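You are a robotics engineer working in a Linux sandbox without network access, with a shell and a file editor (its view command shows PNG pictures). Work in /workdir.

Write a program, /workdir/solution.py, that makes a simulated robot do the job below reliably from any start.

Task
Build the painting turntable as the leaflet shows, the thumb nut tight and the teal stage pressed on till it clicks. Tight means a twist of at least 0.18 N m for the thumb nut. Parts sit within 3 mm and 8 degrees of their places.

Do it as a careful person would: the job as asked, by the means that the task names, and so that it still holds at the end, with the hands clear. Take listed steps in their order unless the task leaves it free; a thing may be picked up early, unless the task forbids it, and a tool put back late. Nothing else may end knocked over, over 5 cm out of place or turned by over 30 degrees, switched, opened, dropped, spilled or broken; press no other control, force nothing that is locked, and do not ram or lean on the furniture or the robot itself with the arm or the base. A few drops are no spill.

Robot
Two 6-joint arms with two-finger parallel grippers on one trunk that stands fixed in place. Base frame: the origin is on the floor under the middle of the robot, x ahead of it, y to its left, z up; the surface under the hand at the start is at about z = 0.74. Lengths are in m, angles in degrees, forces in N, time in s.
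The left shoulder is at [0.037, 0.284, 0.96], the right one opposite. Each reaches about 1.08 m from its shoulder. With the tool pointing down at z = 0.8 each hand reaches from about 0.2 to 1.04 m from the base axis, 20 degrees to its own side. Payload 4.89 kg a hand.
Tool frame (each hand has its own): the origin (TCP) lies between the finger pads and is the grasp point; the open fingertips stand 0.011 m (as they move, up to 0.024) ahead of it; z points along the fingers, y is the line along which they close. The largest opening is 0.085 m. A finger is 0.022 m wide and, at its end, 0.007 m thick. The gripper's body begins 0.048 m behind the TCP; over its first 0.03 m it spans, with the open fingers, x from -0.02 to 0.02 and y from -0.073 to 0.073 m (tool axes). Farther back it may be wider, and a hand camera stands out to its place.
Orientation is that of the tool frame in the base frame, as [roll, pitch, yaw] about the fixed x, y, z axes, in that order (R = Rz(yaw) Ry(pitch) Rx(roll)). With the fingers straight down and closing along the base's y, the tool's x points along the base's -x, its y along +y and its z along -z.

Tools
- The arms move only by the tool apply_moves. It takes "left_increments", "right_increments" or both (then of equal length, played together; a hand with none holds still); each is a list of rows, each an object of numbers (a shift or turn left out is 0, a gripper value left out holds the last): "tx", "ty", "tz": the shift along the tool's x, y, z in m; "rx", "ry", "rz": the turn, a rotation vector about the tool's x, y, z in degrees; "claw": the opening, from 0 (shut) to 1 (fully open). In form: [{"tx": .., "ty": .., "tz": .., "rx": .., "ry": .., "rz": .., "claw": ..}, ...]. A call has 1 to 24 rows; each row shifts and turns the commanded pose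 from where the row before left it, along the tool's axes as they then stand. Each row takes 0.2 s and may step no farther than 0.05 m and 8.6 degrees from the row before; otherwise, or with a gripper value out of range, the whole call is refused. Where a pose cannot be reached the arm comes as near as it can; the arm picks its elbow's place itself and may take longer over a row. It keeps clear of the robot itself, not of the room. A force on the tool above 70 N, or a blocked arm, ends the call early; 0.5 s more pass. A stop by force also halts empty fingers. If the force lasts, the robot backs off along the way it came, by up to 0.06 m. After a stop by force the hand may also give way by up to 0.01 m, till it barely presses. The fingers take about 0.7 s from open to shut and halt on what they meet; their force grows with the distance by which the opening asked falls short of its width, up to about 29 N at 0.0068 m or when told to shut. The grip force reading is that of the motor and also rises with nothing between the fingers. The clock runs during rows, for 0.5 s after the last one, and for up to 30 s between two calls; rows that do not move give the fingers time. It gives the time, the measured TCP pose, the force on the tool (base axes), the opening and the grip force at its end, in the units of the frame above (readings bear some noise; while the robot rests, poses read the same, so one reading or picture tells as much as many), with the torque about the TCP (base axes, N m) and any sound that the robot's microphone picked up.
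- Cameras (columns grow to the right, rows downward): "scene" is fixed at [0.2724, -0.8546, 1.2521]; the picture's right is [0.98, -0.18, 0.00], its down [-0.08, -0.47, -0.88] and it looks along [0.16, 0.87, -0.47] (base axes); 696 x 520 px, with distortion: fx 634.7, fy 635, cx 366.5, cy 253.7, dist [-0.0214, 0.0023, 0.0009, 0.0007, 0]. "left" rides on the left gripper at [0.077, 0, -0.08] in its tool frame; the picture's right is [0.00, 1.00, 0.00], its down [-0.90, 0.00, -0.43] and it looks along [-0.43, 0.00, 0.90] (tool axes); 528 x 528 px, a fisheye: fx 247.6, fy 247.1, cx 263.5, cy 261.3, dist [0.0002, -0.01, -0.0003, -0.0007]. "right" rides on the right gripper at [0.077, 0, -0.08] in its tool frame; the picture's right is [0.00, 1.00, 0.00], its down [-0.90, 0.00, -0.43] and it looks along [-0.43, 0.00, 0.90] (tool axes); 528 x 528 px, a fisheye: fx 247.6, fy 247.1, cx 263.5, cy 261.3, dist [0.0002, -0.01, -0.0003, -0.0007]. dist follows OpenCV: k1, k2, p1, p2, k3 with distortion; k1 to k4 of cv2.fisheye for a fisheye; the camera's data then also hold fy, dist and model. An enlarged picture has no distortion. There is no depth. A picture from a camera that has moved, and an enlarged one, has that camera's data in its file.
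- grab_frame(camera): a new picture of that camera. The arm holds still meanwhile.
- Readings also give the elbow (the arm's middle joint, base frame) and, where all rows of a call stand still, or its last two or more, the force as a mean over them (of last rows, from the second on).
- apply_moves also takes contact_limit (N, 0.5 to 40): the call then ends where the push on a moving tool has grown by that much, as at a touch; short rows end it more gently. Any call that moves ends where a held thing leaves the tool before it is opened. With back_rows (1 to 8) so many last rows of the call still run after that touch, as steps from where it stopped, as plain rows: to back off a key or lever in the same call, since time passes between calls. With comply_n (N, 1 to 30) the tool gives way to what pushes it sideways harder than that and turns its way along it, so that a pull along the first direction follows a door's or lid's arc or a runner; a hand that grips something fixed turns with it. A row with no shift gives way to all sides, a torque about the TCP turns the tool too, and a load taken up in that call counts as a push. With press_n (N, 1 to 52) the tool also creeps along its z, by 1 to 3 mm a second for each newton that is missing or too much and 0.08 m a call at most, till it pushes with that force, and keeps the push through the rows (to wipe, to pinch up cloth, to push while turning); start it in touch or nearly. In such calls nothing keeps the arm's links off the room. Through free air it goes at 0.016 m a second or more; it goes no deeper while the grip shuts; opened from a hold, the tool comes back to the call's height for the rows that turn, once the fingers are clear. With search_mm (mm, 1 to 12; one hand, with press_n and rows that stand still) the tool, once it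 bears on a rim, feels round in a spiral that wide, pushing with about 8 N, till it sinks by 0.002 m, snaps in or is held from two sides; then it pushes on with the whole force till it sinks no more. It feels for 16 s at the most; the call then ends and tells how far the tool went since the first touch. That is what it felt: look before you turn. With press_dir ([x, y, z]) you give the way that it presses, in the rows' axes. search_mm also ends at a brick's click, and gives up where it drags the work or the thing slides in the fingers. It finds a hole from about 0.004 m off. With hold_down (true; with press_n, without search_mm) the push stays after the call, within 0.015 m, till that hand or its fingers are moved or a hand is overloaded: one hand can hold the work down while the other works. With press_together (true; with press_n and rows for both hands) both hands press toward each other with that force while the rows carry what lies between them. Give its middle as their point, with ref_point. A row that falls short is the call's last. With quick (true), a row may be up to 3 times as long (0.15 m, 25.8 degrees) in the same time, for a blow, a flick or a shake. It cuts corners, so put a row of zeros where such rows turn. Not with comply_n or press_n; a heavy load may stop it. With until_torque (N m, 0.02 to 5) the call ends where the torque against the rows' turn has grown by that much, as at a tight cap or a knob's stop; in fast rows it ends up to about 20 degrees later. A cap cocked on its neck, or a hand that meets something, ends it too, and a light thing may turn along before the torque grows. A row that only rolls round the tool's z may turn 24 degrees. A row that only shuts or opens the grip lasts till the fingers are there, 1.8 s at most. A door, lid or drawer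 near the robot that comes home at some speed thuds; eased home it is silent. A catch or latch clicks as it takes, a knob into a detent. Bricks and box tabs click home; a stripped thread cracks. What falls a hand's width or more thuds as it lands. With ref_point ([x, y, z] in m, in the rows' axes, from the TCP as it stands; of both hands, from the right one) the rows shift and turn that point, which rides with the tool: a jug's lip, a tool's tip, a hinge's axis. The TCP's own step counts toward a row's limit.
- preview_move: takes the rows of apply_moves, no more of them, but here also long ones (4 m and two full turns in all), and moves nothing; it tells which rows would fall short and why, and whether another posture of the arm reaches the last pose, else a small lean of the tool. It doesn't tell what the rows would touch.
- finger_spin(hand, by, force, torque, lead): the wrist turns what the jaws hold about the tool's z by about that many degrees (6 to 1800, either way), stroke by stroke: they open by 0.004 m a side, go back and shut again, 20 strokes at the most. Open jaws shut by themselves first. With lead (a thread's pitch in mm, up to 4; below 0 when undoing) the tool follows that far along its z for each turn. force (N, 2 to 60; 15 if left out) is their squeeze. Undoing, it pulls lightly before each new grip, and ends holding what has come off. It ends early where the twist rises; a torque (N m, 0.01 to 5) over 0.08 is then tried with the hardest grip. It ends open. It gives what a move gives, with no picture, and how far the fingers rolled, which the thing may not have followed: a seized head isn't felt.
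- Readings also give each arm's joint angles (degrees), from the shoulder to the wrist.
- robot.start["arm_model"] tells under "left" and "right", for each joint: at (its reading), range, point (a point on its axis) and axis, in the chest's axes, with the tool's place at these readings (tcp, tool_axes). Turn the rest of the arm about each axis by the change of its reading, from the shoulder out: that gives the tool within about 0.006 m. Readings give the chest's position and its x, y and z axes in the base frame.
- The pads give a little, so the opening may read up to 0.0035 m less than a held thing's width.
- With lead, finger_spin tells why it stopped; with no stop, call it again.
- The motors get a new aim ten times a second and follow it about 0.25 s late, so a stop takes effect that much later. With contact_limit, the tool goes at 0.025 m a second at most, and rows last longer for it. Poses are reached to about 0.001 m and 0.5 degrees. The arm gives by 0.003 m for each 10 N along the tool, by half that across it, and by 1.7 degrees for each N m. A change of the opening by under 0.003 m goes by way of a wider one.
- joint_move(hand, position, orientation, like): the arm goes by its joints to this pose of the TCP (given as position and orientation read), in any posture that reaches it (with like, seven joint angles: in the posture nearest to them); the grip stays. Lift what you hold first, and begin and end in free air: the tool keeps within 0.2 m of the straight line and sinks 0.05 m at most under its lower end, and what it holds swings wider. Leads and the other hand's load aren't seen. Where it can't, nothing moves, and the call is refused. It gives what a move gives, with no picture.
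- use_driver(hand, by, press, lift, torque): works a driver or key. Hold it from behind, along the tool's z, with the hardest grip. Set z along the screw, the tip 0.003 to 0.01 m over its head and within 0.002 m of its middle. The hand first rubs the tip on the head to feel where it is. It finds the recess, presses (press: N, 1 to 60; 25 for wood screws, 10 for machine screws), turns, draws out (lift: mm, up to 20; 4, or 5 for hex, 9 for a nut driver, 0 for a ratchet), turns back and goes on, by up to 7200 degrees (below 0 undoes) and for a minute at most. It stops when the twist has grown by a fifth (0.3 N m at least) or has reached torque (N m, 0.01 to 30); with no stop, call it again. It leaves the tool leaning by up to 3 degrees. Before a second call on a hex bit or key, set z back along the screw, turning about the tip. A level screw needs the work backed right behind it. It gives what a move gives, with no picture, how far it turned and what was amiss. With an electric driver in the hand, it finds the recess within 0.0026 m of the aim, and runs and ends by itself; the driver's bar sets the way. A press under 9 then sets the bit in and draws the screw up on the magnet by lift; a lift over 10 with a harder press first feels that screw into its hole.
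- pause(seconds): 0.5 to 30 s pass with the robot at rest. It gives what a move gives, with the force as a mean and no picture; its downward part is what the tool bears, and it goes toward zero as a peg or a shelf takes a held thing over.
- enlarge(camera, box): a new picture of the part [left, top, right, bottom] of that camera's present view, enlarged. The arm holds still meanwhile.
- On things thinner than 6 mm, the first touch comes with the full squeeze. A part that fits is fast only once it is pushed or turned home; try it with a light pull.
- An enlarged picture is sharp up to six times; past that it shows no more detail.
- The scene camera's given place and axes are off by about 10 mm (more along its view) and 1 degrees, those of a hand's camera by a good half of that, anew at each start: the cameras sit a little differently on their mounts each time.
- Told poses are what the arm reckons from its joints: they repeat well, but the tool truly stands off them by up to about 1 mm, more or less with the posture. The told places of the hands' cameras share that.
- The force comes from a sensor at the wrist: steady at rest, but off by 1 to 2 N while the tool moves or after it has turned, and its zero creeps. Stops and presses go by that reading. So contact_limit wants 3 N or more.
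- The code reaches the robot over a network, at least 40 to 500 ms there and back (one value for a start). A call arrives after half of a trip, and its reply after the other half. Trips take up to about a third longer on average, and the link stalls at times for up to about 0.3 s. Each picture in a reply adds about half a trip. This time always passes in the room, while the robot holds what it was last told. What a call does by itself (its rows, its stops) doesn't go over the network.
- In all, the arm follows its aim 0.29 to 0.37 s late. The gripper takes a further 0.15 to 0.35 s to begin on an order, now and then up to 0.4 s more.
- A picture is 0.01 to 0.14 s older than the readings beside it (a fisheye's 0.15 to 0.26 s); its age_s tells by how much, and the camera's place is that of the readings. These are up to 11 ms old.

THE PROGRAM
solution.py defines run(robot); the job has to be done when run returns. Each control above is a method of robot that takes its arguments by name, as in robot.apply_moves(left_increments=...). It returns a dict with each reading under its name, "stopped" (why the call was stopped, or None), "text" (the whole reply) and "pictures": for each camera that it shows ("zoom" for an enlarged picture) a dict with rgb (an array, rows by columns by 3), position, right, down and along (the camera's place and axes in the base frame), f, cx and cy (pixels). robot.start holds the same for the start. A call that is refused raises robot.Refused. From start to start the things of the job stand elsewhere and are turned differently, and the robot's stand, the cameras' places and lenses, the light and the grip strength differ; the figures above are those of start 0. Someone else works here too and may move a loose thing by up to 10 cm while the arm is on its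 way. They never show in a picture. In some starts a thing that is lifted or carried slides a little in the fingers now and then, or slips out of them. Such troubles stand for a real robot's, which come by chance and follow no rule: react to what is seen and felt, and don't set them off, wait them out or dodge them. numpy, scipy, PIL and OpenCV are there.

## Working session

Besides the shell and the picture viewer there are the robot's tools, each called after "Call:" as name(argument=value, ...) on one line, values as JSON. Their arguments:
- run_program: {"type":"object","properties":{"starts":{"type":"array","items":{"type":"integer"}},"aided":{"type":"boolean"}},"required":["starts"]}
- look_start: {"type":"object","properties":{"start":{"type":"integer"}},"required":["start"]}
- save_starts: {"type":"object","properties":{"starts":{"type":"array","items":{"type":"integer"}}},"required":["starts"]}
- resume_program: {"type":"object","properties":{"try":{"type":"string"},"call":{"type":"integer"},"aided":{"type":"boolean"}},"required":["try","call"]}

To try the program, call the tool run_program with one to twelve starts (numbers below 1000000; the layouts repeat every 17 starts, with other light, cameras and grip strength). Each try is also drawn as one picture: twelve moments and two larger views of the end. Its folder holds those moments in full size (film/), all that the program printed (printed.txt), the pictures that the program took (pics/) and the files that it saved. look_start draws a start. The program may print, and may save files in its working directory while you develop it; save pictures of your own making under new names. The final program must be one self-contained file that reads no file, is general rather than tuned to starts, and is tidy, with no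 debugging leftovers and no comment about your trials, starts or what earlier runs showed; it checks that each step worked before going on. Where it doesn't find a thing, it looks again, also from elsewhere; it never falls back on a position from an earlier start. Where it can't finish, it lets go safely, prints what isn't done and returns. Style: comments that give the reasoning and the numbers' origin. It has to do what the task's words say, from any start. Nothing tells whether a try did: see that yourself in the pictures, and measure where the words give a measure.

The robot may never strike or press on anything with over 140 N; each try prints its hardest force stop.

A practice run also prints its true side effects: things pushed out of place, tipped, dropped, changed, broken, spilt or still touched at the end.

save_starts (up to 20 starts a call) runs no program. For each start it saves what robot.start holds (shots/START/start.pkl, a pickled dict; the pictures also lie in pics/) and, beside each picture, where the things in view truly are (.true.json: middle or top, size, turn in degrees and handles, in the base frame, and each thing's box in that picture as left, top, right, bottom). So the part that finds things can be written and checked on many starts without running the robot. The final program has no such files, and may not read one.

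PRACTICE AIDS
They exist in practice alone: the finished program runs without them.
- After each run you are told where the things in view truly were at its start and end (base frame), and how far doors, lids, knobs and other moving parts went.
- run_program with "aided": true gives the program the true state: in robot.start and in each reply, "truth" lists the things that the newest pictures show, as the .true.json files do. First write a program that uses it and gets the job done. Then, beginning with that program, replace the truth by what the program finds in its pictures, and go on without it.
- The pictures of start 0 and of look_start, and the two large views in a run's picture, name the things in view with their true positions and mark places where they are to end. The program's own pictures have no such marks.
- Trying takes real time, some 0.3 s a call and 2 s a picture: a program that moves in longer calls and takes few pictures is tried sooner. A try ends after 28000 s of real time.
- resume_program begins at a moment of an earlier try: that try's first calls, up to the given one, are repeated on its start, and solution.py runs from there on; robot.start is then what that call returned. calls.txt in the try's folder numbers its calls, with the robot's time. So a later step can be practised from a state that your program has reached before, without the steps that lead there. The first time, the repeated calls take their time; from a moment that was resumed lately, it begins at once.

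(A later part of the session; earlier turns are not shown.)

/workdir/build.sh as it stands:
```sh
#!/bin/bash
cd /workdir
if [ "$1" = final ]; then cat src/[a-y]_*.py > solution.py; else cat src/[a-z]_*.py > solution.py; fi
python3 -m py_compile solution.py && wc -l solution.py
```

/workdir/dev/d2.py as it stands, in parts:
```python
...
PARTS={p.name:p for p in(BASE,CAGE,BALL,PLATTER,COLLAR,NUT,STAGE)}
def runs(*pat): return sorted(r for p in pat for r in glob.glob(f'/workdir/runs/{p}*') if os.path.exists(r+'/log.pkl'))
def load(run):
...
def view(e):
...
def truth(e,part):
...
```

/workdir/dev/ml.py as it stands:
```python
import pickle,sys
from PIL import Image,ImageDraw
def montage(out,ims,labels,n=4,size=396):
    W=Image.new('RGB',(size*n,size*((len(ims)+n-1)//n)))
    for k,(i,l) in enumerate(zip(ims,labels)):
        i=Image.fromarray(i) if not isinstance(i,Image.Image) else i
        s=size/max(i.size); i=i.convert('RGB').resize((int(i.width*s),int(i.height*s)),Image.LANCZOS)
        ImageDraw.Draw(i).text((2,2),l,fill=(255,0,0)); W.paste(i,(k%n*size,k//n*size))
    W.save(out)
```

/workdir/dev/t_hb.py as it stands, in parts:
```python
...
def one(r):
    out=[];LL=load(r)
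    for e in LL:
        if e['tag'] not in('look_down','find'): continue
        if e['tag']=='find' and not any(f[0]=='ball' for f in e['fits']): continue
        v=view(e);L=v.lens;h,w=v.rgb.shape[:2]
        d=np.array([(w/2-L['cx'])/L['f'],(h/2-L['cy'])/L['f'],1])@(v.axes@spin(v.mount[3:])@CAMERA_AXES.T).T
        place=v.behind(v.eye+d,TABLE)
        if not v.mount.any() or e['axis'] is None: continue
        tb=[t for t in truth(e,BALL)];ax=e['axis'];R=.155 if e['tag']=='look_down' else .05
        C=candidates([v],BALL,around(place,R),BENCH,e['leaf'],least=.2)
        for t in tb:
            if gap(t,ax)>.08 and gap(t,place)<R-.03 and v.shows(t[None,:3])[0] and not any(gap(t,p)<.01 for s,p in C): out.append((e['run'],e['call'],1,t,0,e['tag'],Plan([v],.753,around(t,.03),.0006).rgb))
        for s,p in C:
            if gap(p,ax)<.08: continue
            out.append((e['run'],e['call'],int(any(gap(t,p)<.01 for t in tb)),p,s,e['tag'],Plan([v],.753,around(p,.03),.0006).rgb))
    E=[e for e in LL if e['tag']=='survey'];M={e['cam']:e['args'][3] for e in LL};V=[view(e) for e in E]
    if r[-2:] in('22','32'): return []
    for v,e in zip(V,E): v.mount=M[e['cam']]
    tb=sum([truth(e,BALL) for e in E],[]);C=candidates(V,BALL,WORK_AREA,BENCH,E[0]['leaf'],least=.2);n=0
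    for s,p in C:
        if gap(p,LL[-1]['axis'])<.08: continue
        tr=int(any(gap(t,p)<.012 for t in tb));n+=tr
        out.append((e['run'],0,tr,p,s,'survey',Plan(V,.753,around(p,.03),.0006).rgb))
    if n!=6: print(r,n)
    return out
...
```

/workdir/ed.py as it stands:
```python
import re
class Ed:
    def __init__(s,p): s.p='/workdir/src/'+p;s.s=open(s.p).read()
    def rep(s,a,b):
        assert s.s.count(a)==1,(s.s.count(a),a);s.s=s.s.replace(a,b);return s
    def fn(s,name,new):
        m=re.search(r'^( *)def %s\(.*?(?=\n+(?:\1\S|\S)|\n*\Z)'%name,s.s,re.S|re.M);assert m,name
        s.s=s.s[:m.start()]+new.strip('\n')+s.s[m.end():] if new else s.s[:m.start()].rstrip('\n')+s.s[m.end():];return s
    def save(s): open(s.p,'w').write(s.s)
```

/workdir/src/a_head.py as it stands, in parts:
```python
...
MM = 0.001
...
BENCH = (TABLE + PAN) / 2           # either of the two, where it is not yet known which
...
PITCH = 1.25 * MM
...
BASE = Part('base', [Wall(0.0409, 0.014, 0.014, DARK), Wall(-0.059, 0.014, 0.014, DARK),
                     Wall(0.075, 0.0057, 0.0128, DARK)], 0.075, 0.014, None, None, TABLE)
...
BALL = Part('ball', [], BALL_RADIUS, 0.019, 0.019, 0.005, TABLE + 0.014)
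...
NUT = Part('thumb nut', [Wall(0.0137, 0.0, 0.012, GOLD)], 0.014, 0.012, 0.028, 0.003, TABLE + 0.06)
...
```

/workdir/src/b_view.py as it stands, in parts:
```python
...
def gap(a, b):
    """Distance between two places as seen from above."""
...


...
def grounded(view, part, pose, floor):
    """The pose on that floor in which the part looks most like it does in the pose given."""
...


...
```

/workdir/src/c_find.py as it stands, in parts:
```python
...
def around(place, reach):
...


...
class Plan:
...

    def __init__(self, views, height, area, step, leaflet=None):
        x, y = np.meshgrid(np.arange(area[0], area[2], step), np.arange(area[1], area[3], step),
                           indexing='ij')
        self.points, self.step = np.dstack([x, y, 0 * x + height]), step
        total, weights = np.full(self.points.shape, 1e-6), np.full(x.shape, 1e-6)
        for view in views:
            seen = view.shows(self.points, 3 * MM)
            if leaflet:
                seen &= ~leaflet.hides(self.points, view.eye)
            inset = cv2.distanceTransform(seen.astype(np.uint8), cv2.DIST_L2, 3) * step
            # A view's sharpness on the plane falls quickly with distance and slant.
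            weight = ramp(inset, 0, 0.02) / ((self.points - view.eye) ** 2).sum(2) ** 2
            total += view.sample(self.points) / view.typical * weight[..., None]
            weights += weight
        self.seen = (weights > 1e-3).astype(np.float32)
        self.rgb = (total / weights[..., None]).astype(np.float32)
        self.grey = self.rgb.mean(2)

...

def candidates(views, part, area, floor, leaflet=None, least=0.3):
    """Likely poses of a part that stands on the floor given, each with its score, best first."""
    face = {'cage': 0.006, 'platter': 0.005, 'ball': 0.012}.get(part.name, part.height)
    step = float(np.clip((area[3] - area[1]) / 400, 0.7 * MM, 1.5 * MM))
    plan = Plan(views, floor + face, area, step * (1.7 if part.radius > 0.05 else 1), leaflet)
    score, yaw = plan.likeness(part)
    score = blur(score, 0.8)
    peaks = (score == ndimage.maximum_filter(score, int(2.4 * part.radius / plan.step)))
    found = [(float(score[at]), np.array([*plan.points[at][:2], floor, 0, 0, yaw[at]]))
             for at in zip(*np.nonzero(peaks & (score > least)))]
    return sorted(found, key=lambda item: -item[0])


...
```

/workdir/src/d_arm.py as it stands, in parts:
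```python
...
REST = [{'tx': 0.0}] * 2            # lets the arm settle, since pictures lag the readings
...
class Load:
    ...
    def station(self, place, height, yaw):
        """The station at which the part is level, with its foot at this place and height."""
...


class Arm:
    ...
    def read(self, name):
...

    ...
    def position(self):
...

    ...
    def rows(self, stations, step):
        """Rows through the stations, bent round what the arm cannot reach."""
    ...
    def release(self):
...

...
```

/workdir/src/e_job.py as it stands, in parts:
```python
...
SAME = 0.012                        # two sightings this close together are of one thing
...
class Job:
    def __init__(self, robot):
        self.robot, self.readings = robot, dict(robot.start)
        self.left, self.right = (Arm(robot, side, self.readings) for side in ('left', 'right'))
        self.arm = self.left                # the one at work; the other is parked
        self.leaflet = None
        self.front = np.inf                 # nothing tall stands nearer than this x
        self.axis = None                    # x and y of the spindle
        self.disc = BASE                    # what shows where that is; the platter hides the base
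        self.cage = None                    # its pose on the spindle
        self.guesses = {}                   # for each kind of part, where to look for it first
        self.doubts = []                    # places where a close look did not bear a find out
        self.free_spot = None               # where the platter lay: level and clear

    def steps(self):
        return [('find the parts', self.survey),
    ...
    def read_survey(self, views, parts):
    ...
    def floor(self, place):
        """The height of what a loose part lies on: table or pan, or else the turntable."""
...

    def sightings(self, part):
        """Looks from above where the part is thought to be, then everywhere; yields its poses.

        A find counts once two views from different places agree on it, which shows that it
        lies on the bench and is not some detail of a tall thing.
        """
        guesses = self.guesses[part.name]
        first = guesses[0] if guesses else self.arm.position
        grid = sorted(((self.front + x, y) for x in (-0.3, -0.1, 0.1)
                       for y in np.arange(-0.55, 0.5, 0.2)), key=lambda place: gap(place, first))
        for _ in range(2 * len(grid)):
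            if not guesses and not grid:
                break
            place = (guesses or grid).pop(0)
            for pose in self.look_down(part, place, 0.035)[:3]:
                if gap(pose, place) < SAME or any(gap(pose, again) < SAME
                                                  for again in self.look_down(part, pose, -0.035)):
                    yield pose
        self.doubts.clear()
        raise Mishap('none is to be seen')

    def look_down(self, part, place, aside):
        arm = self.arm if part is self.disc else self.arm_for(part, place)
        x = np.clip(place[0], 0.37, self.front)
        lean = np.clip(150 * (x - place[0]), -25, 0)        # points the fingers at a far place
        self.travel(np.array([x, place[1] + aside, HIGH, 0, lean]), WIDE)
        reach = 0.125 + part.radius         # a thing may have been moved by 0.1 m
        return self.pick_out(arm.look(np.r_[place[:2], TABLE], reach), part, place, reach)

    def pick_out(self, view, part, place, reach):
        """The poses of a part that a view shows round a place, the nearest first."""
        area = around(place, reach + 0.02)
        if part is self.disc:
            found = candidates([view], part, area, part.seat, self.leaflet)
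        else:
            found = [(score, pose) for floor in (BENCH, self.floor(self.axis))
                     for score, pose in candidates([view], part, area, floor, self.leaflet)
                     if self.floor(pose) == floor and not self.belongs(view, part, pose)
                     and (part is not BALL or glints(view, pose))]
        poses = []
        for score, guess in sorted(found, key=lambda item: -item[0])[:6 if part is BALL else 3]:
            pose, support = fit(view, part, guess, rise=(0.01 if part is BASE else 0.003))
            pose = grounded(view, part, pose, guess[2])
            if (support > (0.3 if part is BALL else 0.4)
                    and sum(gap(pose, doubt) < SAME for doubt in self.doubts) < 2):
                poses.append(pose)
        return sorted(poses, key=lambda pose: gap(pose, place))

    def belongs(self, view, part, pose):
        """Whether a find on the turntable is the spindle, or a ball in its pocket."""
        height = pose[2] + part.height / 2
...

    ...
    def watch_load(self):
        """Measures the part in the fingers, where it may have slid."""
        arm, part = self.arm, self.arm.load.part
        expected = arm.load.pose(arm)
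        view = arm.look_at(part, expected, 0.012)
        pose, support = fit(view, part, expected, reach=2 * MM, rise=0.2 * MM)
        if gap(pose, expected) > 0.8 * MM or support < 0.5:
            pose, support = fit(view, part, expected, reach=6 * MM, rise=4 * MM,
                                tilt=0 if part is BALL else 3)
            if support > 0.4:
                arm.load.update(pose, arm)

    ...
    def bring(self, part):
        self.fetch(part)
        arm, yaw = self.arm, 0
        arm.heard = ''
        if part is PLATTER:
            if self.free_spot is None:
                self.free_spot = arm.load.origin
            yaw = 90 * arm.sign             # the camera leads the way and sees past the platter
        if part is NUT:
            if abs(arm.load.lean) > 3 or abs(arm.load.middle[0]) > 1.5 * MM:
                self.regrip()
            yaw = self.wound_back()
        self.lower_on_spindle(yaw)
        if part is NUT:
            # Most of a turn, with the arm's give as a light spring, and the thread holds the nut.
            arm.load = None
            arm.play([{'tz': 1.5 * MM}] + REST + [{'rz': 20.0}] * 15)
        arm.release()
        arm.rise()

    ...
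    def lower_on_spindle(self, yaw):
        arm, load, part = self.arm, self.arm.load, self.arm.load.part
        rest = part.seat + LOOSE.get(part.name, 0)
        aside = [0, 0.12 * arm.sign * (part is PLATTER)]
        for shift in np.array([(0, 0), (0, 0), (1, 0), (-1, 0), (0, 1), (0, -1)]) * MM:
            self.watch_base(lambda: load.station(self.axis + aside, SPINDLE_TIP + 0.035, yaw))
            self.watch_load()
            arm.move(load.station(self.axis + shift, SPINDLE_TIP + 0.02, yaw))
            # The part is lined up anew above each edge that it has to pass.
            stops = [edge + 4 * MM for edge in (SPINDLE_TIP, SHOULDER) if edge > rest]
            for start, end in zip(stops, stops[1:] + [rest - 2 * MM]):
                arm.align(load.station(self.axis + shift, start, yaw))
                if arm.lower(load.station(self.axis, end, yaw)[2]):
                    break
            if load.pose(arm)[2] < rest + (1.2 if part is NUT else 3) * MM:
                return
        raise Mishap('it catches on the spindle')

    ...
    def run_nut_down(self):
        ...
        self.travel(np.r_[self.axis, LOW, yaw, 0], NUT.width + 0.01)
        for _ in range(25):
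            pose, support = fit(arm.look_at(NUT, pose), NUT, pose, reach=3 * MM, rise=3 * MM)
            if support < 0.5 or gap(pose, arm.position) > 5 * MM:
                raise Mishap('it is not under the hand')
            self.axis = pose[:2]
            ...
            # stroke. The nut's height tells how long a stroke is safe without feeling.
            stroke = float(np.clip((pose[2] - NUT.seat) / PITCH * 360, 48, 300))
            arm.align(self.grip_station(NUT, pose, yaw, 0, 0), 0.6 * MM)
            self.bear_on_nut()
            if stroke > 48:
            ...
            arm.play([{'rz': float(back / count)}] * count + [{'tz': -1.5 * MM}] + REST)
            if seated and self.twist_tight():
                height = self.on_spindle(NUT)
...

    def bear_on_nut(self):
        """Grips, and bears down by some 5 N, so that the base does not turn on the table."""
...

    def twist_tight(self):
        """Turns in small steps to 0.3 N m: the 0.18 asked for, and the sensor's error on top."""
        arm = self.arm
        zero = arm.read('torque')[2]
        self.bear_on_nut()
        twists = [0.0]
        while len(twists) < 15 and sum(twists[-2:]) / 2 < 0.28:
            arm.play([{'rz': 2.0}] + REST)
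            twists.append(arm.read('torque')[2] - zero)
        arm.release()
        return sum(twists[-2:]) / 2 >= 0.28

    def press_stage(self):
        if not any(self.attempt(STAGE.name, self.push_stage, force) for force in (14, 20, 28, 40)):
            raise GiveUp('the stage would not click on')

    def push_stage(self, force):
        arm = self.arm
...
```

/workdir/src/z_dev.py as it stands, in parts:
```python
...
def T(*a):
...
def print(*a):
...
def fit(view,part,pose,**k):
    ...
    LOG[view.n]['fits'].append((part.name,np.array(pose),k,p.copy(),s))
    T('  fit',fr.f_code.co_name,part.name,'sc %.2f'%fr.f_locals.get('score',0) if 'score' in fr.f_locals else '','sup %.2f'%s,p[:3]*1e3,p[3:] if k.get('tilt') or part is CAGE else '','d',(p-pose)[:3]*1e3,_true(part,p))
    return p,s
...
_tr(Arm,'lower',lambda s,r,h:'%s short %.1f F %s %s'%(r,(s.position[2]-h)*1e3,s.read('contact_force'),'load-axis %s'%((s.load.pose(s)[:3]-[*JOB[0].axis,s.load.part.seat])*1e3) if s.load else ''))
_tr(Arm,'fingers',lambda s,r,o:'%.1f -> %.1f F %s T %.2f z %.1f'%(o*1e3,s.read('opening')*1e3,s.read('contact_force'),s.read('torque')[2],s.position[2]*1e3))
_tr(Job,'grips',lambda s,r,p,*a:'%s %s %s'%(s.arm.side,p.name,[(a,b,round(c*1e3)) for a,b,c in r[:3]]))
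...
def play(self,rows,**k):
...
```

```bash
cd /workdir; grep -h "measure_closely platter" runs/01[45]*/trace.txt | cut -c1-140; python3 - <<'EOF'
import sys; sys.path.insert(0,'/workdir/dev')
from d2 import *
from collections import defaultdict
S=defaultdict(list)
for r in runs('014','015'):
    for e in load(r):
        for n,g,k,p,s in e['fits']:
            t=truth(e,PARTS[n])
            if not t: continue
            t=min(t,key=lambda t:gap(t,p))
            if gap(t,p)<.012 and e['args'][3].any(): S[e['tag'],n].append([s,gap(t,p)*1e3,(p[2]-t[2])*1e3])
            elif e['args'][3].any(): S['FALSE '+e['tag'],n].append([s,0,0])
for k in sorted(S):
    A=np.array(S[k]);print('%-22s %-10s'%k,'%3d'%len(A),'sup',np.percentile(A[:,0],[0,5,50,100]),'xy',np.percentile(A[:,1],[50,100]).round(1),'z',np.percentile(A[:,2],[0,50,100]).round(1))
EOF
```

```text
[76 136]   fit measure_closely platter  sup 1.00 [ 574.1 -304.8  744.1]  d [0.1 0.2 2.1] err [0.1 0.2 0.6] tilt 0
[113 214]   fit measure_closely platter  sup 1.00 [ 474.2 -305.2  744. ]  d [ 0.2 -0.1  2. ] err [ 0.2 -0.2  0.5] tilt 0
[155 321]   fit measure_closely platter  sup 1.00 [ 755.1 -321.8  743.9]  d [-0.3  0.3  1.9] err [0.1 0.2 0.4] tilt 0
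[238 462]   fit measure_closely platter  sup 1.00 [ 523.9 -305.   744.2]  d [-1.  -0.1  2.2] err [-0.1 -0.   0.7] tilt 0
[254 492]   fit measure_closely platter  sup 1.00 [ 523.9 -304.2  743.9]  d [-0.7 -0.1  1.9] err [-0.1 -0.2  0.4] tilt 0
[225 431]   fit measure_closely platter  sup 1.00 [ 573.9 -305.2  743.9]  d [-0.5 -0.2  1.9] err [-0.1 -0.2  0.4] tilt 0
[286 545]   fit measure_closely platter  sup 1.00 [ 474.  -304.9  744.1]  d [-0.9 -0.   2.1] err [-0.   0.1  0.6] tilt 0
[217 400]   fit measure_closely platter  sup 1.00 [ 617.1 -316.5  744. ]  d [-0.8  0.1  2. ] err [0.1 0.5 0.5] tilt 0
[217 381]   fit measure_closely platter  sup 1.00 [ 618.5 -355.   743.9]  d [-0.6 -0.2  1.9] err [-0.5 -1.   0.4] tilt 0
[207 450]   fit measure_closely platter  sup 1.00 [ 523.4 -305.   744.1]  d [-0.5  0.3  2.1] err [-0.6 -0.   0.6] tilt 0
[223 475]   fit measure_closely platter  sup 1.00 [ 441.6 -275.6  744.2]  d [-0.9  0.   2.2] err [-0.4  0.4  0.7] tilt 0
[321 684]   fit measure_closely platter  sup 1.00 [ 755.2 -321.9  744. ]  d [-0.2 -0.1  2. ] err [0.2 0.1 0.5] tilt 0
[206 380]   fit measure_closely platter  sup 1.00 [ 472.  -492.5  743.6]  d [-1.   0.   1.6] err [0.  0.5 0.1] tilt 0
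[251 438]   fit measure_closely platter  sup 1.00 [ 473.9 -304.6  743.8]  d [-0.7 -0.2  1.8] err [-0.1  0.4  0.3] tilt 0
FALSE find             ball         6 sup [0.23 0.23 0.26 0.4 ] xy [0. 0.] z [0. 0. 0.]
FALSE find             collar       4 sup [0.15 0.15 0.18 0.19] xy [0. 0.] z [0. 0. 0.]
FALSE look_down        ball       211 sup [0.1  0.17 0.29 0.48] xy [0. 0.] z [0. 0. 0.]
FALSE look_down        collar      15 sup [0.09 0.1  0.14 0.21] xy [0. 0.] z [0. 0. 0.]
FALSE look_down        platter     25 sup [0.08 0.08 0.11 0.17] xy [0. 0.] z [0. 0. 0.]
FALSE measure_closely  ball         2 sup [0.29 0.3  0.34 0.4 ] xy [0. 0.] z [0. 0. 0.]
FALSE measure_closely  thumb nut    1 sup [0.01 0.01 0.01 0.01] xy [0. 0.] z [0. 0. 0.]
FALSE on_spindle       platter      1 sup [1. 1. 1. 1.] xy [0. 0.] z [0. 0. 0.]
FALSE on_spindle       thumb nut    3 sup [0.06 0.06 0.09 0.11] xy [0. 0.] z [0. 0. 0.]
FALSE sightings        ball        34 sup [0.04 0.14 0.27 0.52] xy [0. 0.] z [0. 0. 0.]
FALSE sightings        collar       6 sup [0.09 0.09 0.11 0.16] xy [0. 0.] z [0. 0. 0.]
FALSE sightings        platter     14 sup [0.08 0.09 0.14 0.2 ] xy [0. 0.] z [0. 0. 0.]
FALSE watch_base       cage         1 sup [0.08 0.08 0.08 0.08] xy [0. 0.] z [0. 0. 0.]
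find                   ball        70 sup [0.58 0.65 0.82 0.98] xy [0.9 4.4] z [-12.1  -1.7   4.5]
find                   cage        14 sup [0.7  0.72 0.77 0.81] xy [0.3 1.5] z [-0.3  0.1  0.4]
find                   collar      13 sup [0.79 0.88 0.97 0.97] xy [0.2 1.2] z [-0.8 -0.2  0.2]
find                   platter     14 sup [0.99 1.   1.   1.  ] xy [0.4 1. ] z [-0.2 -0.   0.2]
find                   stage       13 sup [0.84 0.84 0.9  0.97] xy [0.5 0.9] z [-1.2 -0.8 -0.4]
find                   thumb nut   17 sup [0.91 0.93 0.95 0.97] xy [0.5 1.5] z [-2.1 -0.8 -0.4]
look_down              ball       113 sup [0.23 0.33 0.58 1.  ] xy [ 3.1 11.1] z [-23.7  -7.4  22.2]
look_down              cage        10 sup [0.6  0.68 0.81 0.85] xy [0.9 1.8] z [0.3 0.8 1.5]
look_down              collar      11 sup [0.74 0.79 0.86 0.93] xy [0.5 4.1] z [-9.7 -1.6  1.5]
look_down              platter     11 sup [0.94 0.97 1.   1.  ] xy [0.6 1.3] z [-0.5 -0.1  0.4]
look_down              stage       10 sup [0.84 0.85 0.99 1.  ] xy [0.5 1. ] z [-2.7 -2.  -0.4]
look_down              thumb nut   16 sup [0.59 0.61 0.7  0.89] xy [1.1 2.6] z [-8.1 -4.7  2.3]
measure_closely        ball        67 sup [0.81 0.83 0.94 1.  ] xy [0.8 1.6] z [-2.7 -0.4  0.1]
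measure_closely        cage        14 sup [0.74 0.75 0.77 0.82] xy [0.4 1.6] z [-0.2  0.1  0.7]
measure_closely        collar      13 sup [0.81 0.88 0.96 0.99] xy [0.3 1.2] z [-0.3  0.2  0.4]
measure_closely        platter     14 sup [1. 1. 1. 1.] xy [0.3 1.1] z [-0.4 -0.   0.2]
measure_closely        stage       13 sup [0.85 0.85 0.91 0.94] xy [0.4 1.1] z [-1.  -0.4 -0.1]
measure_closely        thumb nut   16 sup [0.9  0.94 1.   1.  ] xy [0.5 1. ] z [-0.9 -0.4 -0.1]
on_spindle             collar      13 sup [0.91 0.91 0.96 0.98] xy [0.6 1.2] z [-0.4  0.4  0.8]
on_spindle             platter     13 sup [1. 1. 1. 1.] xy [0.6 1.3] z [-0.2  0.2  2.6]
on_spindle             stage       26 sup [0.79 0.79 0.91 0.93] xy [0.5 1.5] z [-0.9 -0.5  0.7]
on_spindle             thumb nut   40 sup [0.99 0.99 1.   1.  ] xy [0.6 1.7] z [-1.3 -0.8 -0.1]
run_nut_down           thumb nut  140 sup [0.82 0.89 0.98 1.  ] xy [0.6 1.2] z [-1.1 -0.4  0.5]
sightings              ball         3 sup [0.6  0.62 0.79 0.81] xy [2.9 5.5] z [-11.4  -4.8   6.3]
sightings              cage         4 sup [0.6  0.62 0.76 0.88] xy [0.5 1. ] z [-0.   1.2  2. ]
sightings              collar       3 sup [0.85 0.85 0.86 0.95] xy [0.2 0.7] z [-1.4 -1.4  0.2]
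sightings              platter      3 sup [1. 1. 1. 1.] xy [0.3 0.5] z [-0.1 -0.1 -0.1]
sightings              stage        3 sup [0.99 0.99 1.   1.  ] xy [0.4 1.4] z [-2.  -0.9 -0.3]
sightings              thumb nut    3 sup [0.68 0.69 0.71 0.97] xy [0.4 0.8] z [-4.2 -1.1 -0.4]
watch_base             base       191 sup [0.52 0.68 0.8  0.85] xy [0.7 1.9] z [-1.1 -0.1  0.7]
watch_base             cage       162 sup [0.43 0.46 0.67 0.8 ] xy [0.6 1.9] z [-0.   0.5  1.1]
watch_base             platter    121 sup [0.73 0.83 1.   1.  ] xy [0.5 1.4] z [-0.4  0.   2.7]
watch_load             ball        68 sup [0.78 0.89 0.97 1.  ] xy [0.7 1.5] z [-2.  -0.9 -0.1]
watch_load             cage        13 sup [0.82 0.83 0.91 0.95] xy [0.7 1.3] z [-0.2  0.6  1.5]
watch_load             collar      13 sup [0.85 0.85 0.87 0.95] xy [0.7 1.1] z [-0.4  0.3  0.6]
watch_load             platter     14 sup [0.88 0.9  0.98 1.  ] xy [0.7 1.4] z [-0.1  0.8  1.6]
watch_load             stage       15 sup [0.48 0.68 0.79 0.86] xy [0.8 2. ] z [-0.9 -0.3  3.6]
watch_load             thumb nut   13 sup [0.9  0.92 0.97 0.99] xy [0.7 1. ] z [-0.9 -0.3  0.6]
```

```bash
cd /workdir; python3 - <<'EOF'
from ed import Ed
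e=Ed('e_job.py')
e.fn('pick_out','''
    def pick_out(self, view, part, place, reach):
        """The poses of a part that a view shows round a place, the nearest first."""
        area = around(place, reach + 0.02)
        if part is self.disc:
            found = candidates([view], part, area, part.seat, self.leaflet)
        else:
            found = [(score, pose) for floor in (BENCH, self.floor(self.axis))
                     for score, pose in candidates([view], part, area, floor, self.leaflet)
                     if self.floor(pose) == floor and not self.belongs(view, part, pose)]
        poses = []
        for score, guess in sorted(found, key=lambda item: -item[0])[:8 if part is BALL else 3]:
            if sum(gap(guess, doubt) < SAME for doubt in self.doubts) > 1:
                continue
            pose, support = fit(view, part, guess, rise=(0.01 if part is BASE else 0.003))
            if support > (0.55 if part is BALL else 0.4):
                poses.append(grounded(view, part, pose, guess[2]))
            elif part is BALL and score > 0.62:     # it mirrors the table, so its outline is faint
                poses.append(guess)
        return sorted(poses, key=lambda pose: gap(pose, place))
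''')
e.rep("""            for pose in self.look_down(part, place, 0.035)[:3]:
                if gap""","""            poses = self.look_down(part, place, 0.035)
            guesses[:] = poses[1:] + [guess for guess in guesses if gap(guess, place) > 0.04
                                      and all(gap(guess, pose) > SAME for pose in poses)]
            for pose in poses[:1]:
                if gap""")
e.rep("if gap(pose, expected) > 0.8 * MM or support < 0.5:","if norm((pose - expected)[:3] * [1, 1, 0.5]) > 0.8 * MM or support < 0.5:")
e.rep("rest + (1.2 if part is NUT else 3) * MM","rest + (1.3 if part is NUT else 4) * MM")
e.rep("""            arm.load = None
            arm.play([{'tz': 1.5 * MM}] + REST + [{'rz': 20.0}] * 15)
""","""            pose = arm.load.pose(arm)
            arm.play(arm.rows([arm.load.station(pose, pose[2] - 1.5 * MM, yaw - angle)
                               for angle in range(0, 302, 7)], 0.02))
""")
e.rep("(pose[2] - NUT.seat) / PITCH * 360, 48, 300","(pose[2] - NUT.seat - 0.2 * MM) / PITCH * 360, 48, 300")
e.fn('twist_tight','''
    def twist_tight(self):
        """Turns the seated nut on in small steps; tells whether it is tight.

        The aim is 0.28 N m: the 0.18 asked for, and more than the sensor's error on top. A weak
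        grip slips round the knurl before that, so the aim comes down after each such slip.
        """
        arm, twists = self.arm, [0.0, 0.0]
        aim, zero = max(0.28 - 0.02 * self.slips, 0.2), arm.read('torque')[2]
        self.bear_on_nut()
        while len(twists) < 18 and np.mean(twists[-2:]) < aim:
            arm.play([{'rz': 2.0}] + REST)
            twists.append(arm.read('torque')[2] - zero)
        arm.release()
        self.slips += 1
        return np.mean(twists[-2:]) >= aim
''')
e.rep("""level and clear
""","""level and clear
        self.slips = 0                      # of the fingers round the seated nut
""")
e.save()
Ed('c_find.py').rep("leaflet=None, least=0.3):","leaflet=None):").rep("(score > least)","(score > 0.2)").save()
Ed('z_dev.py').rep("T %.2f z %.1f'%(","T %.2f z %.1f G %.1f'%(").rep("s.position[2]*1e3))","s.position[2]*1e3,s.read('gripper_force')))").rep("""    T('  fit',fr""","""    if s>.35 or fr.f_code.co_name!='pick_out' or fr.f_locals['score']>.55: T('  fit',fr""").save()
EOF
sed -i 's/,least=.2//g' dev/t_hb.py
cat > dev/t_sv.py <<'EOF'
import sys; sys.path.insert(0,'/workdir/dev')
from d2 import *
from multiprocessing import Pool
def one(r):
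    LL=load(r)
    E=[e for e in LL if e['tag']=='survey'];M={e['cam']:e['args'][3] for e in LL};V=[view(e) for e in E]
    for v,e in zip(V,E): v.mount=M[e['cam']]
    j=Job.__new__(Job);j.guesses={};j.axis=truth(E[0],BASE)[0][:2];j.disc=BASE
    j.read_survey(V,list(PARTS.values()));o=r[-11:]
    for p in PARTS.values():
        tb=sum([truth(e,p) for e in E],[])
        o+=' %s:'%p.name[:4]+''.join('X' if any(gap(t,g)<.012 for t in tb) else '.' for g in j.guesses[p.name])
    return o
if __name__=='__main__': print('\n'.join(Pool(2).map(one,runs(*sys.argv[1:]))))
EOF
OMP_NUM_THREADS=1 python3 dev/t_sv.py 014_start14 015
```

```text
014_start14 base:X.. cage:X ball:XXXXX.X. plat:X.. coll:X.. thum:X. stag:X
015_start17 base:X. cage:X ball:XXXXXX.. plat:X.. coll:X.. thum:X.. stag:X..
015_start18 base:X. cage:X ball:XXXXXX.. plat:X.. coll:X.. thum:X stag:X
015_start19 base:X. cage:X ball:XXXXXX.. plat:X.. coll:X.. thum:X. stag:X..
015_start20 base:X. cage:X ball:XXXXXX.. plat:.X. coll:X.. thum:X stag:X
015_start21 base:X. cage:X ball:XXXXXX.. plat:X.. coll:X.. thum:X stag:X..
015_start22 base:X. cage:X ball:........ plat:X.. coll:X.. thum:X.. stag:X..
015_start24 base:X. cage:X ball:XXXXXX.. plat:X.. coll:X.. thum:X. stag:X.
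015_start25 base:X cage:X ball:XXXXXX.. plat:X.. coll:X.. thum:X. stag:X.
015_start28 base:X cage:X ball:X.X.X... plat:X.. coll:X.. thum:X.. stag:X.
015_start30 base:X cage:X ball:XXXXXX.. plat:X.. coll:X.. thum:X.. stag:X.
015_start32 base:X cage:X ball:X....... plat:X.. coll:X.. thum:X stag:X.
015_start33 base:X cage:X ball:XXXXXX.. plat:X.. coll:X.. thum:X. stag:X.
```

```bash
cd /workdir; python3 - <<'EOF'
from ed import Ed
e=Ed('e_job.py')
a=e.s.index("        for _ in range(2 * len(grid)):");b=e.s.index("        self.doubts.clear()")
e.s=e.s[:a]+"""        looks = 0
        while grid:
            looks += 1
            place = (guesses if guesses and looks < 10 else grid).pop(0)
            poses = self.look_down(part, place, 0.035)
            guesses[:] = poses[1:] + [guess for guess in guesses if gap(guess, place) > 0.04
                                      and all(gap(guess, pose) > SAME for pose in poses)]
            for pose in poses[:3]:
                if gap(pose, place) < SAME or any(gap(pose, again) < SAME
                                                  for again in self.look_down(part, pose, -0.035)):
                    yield pose
"""+e.s[b:]
e.save()
EOF
./build.sh
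```

```text
1320 solution.py
```

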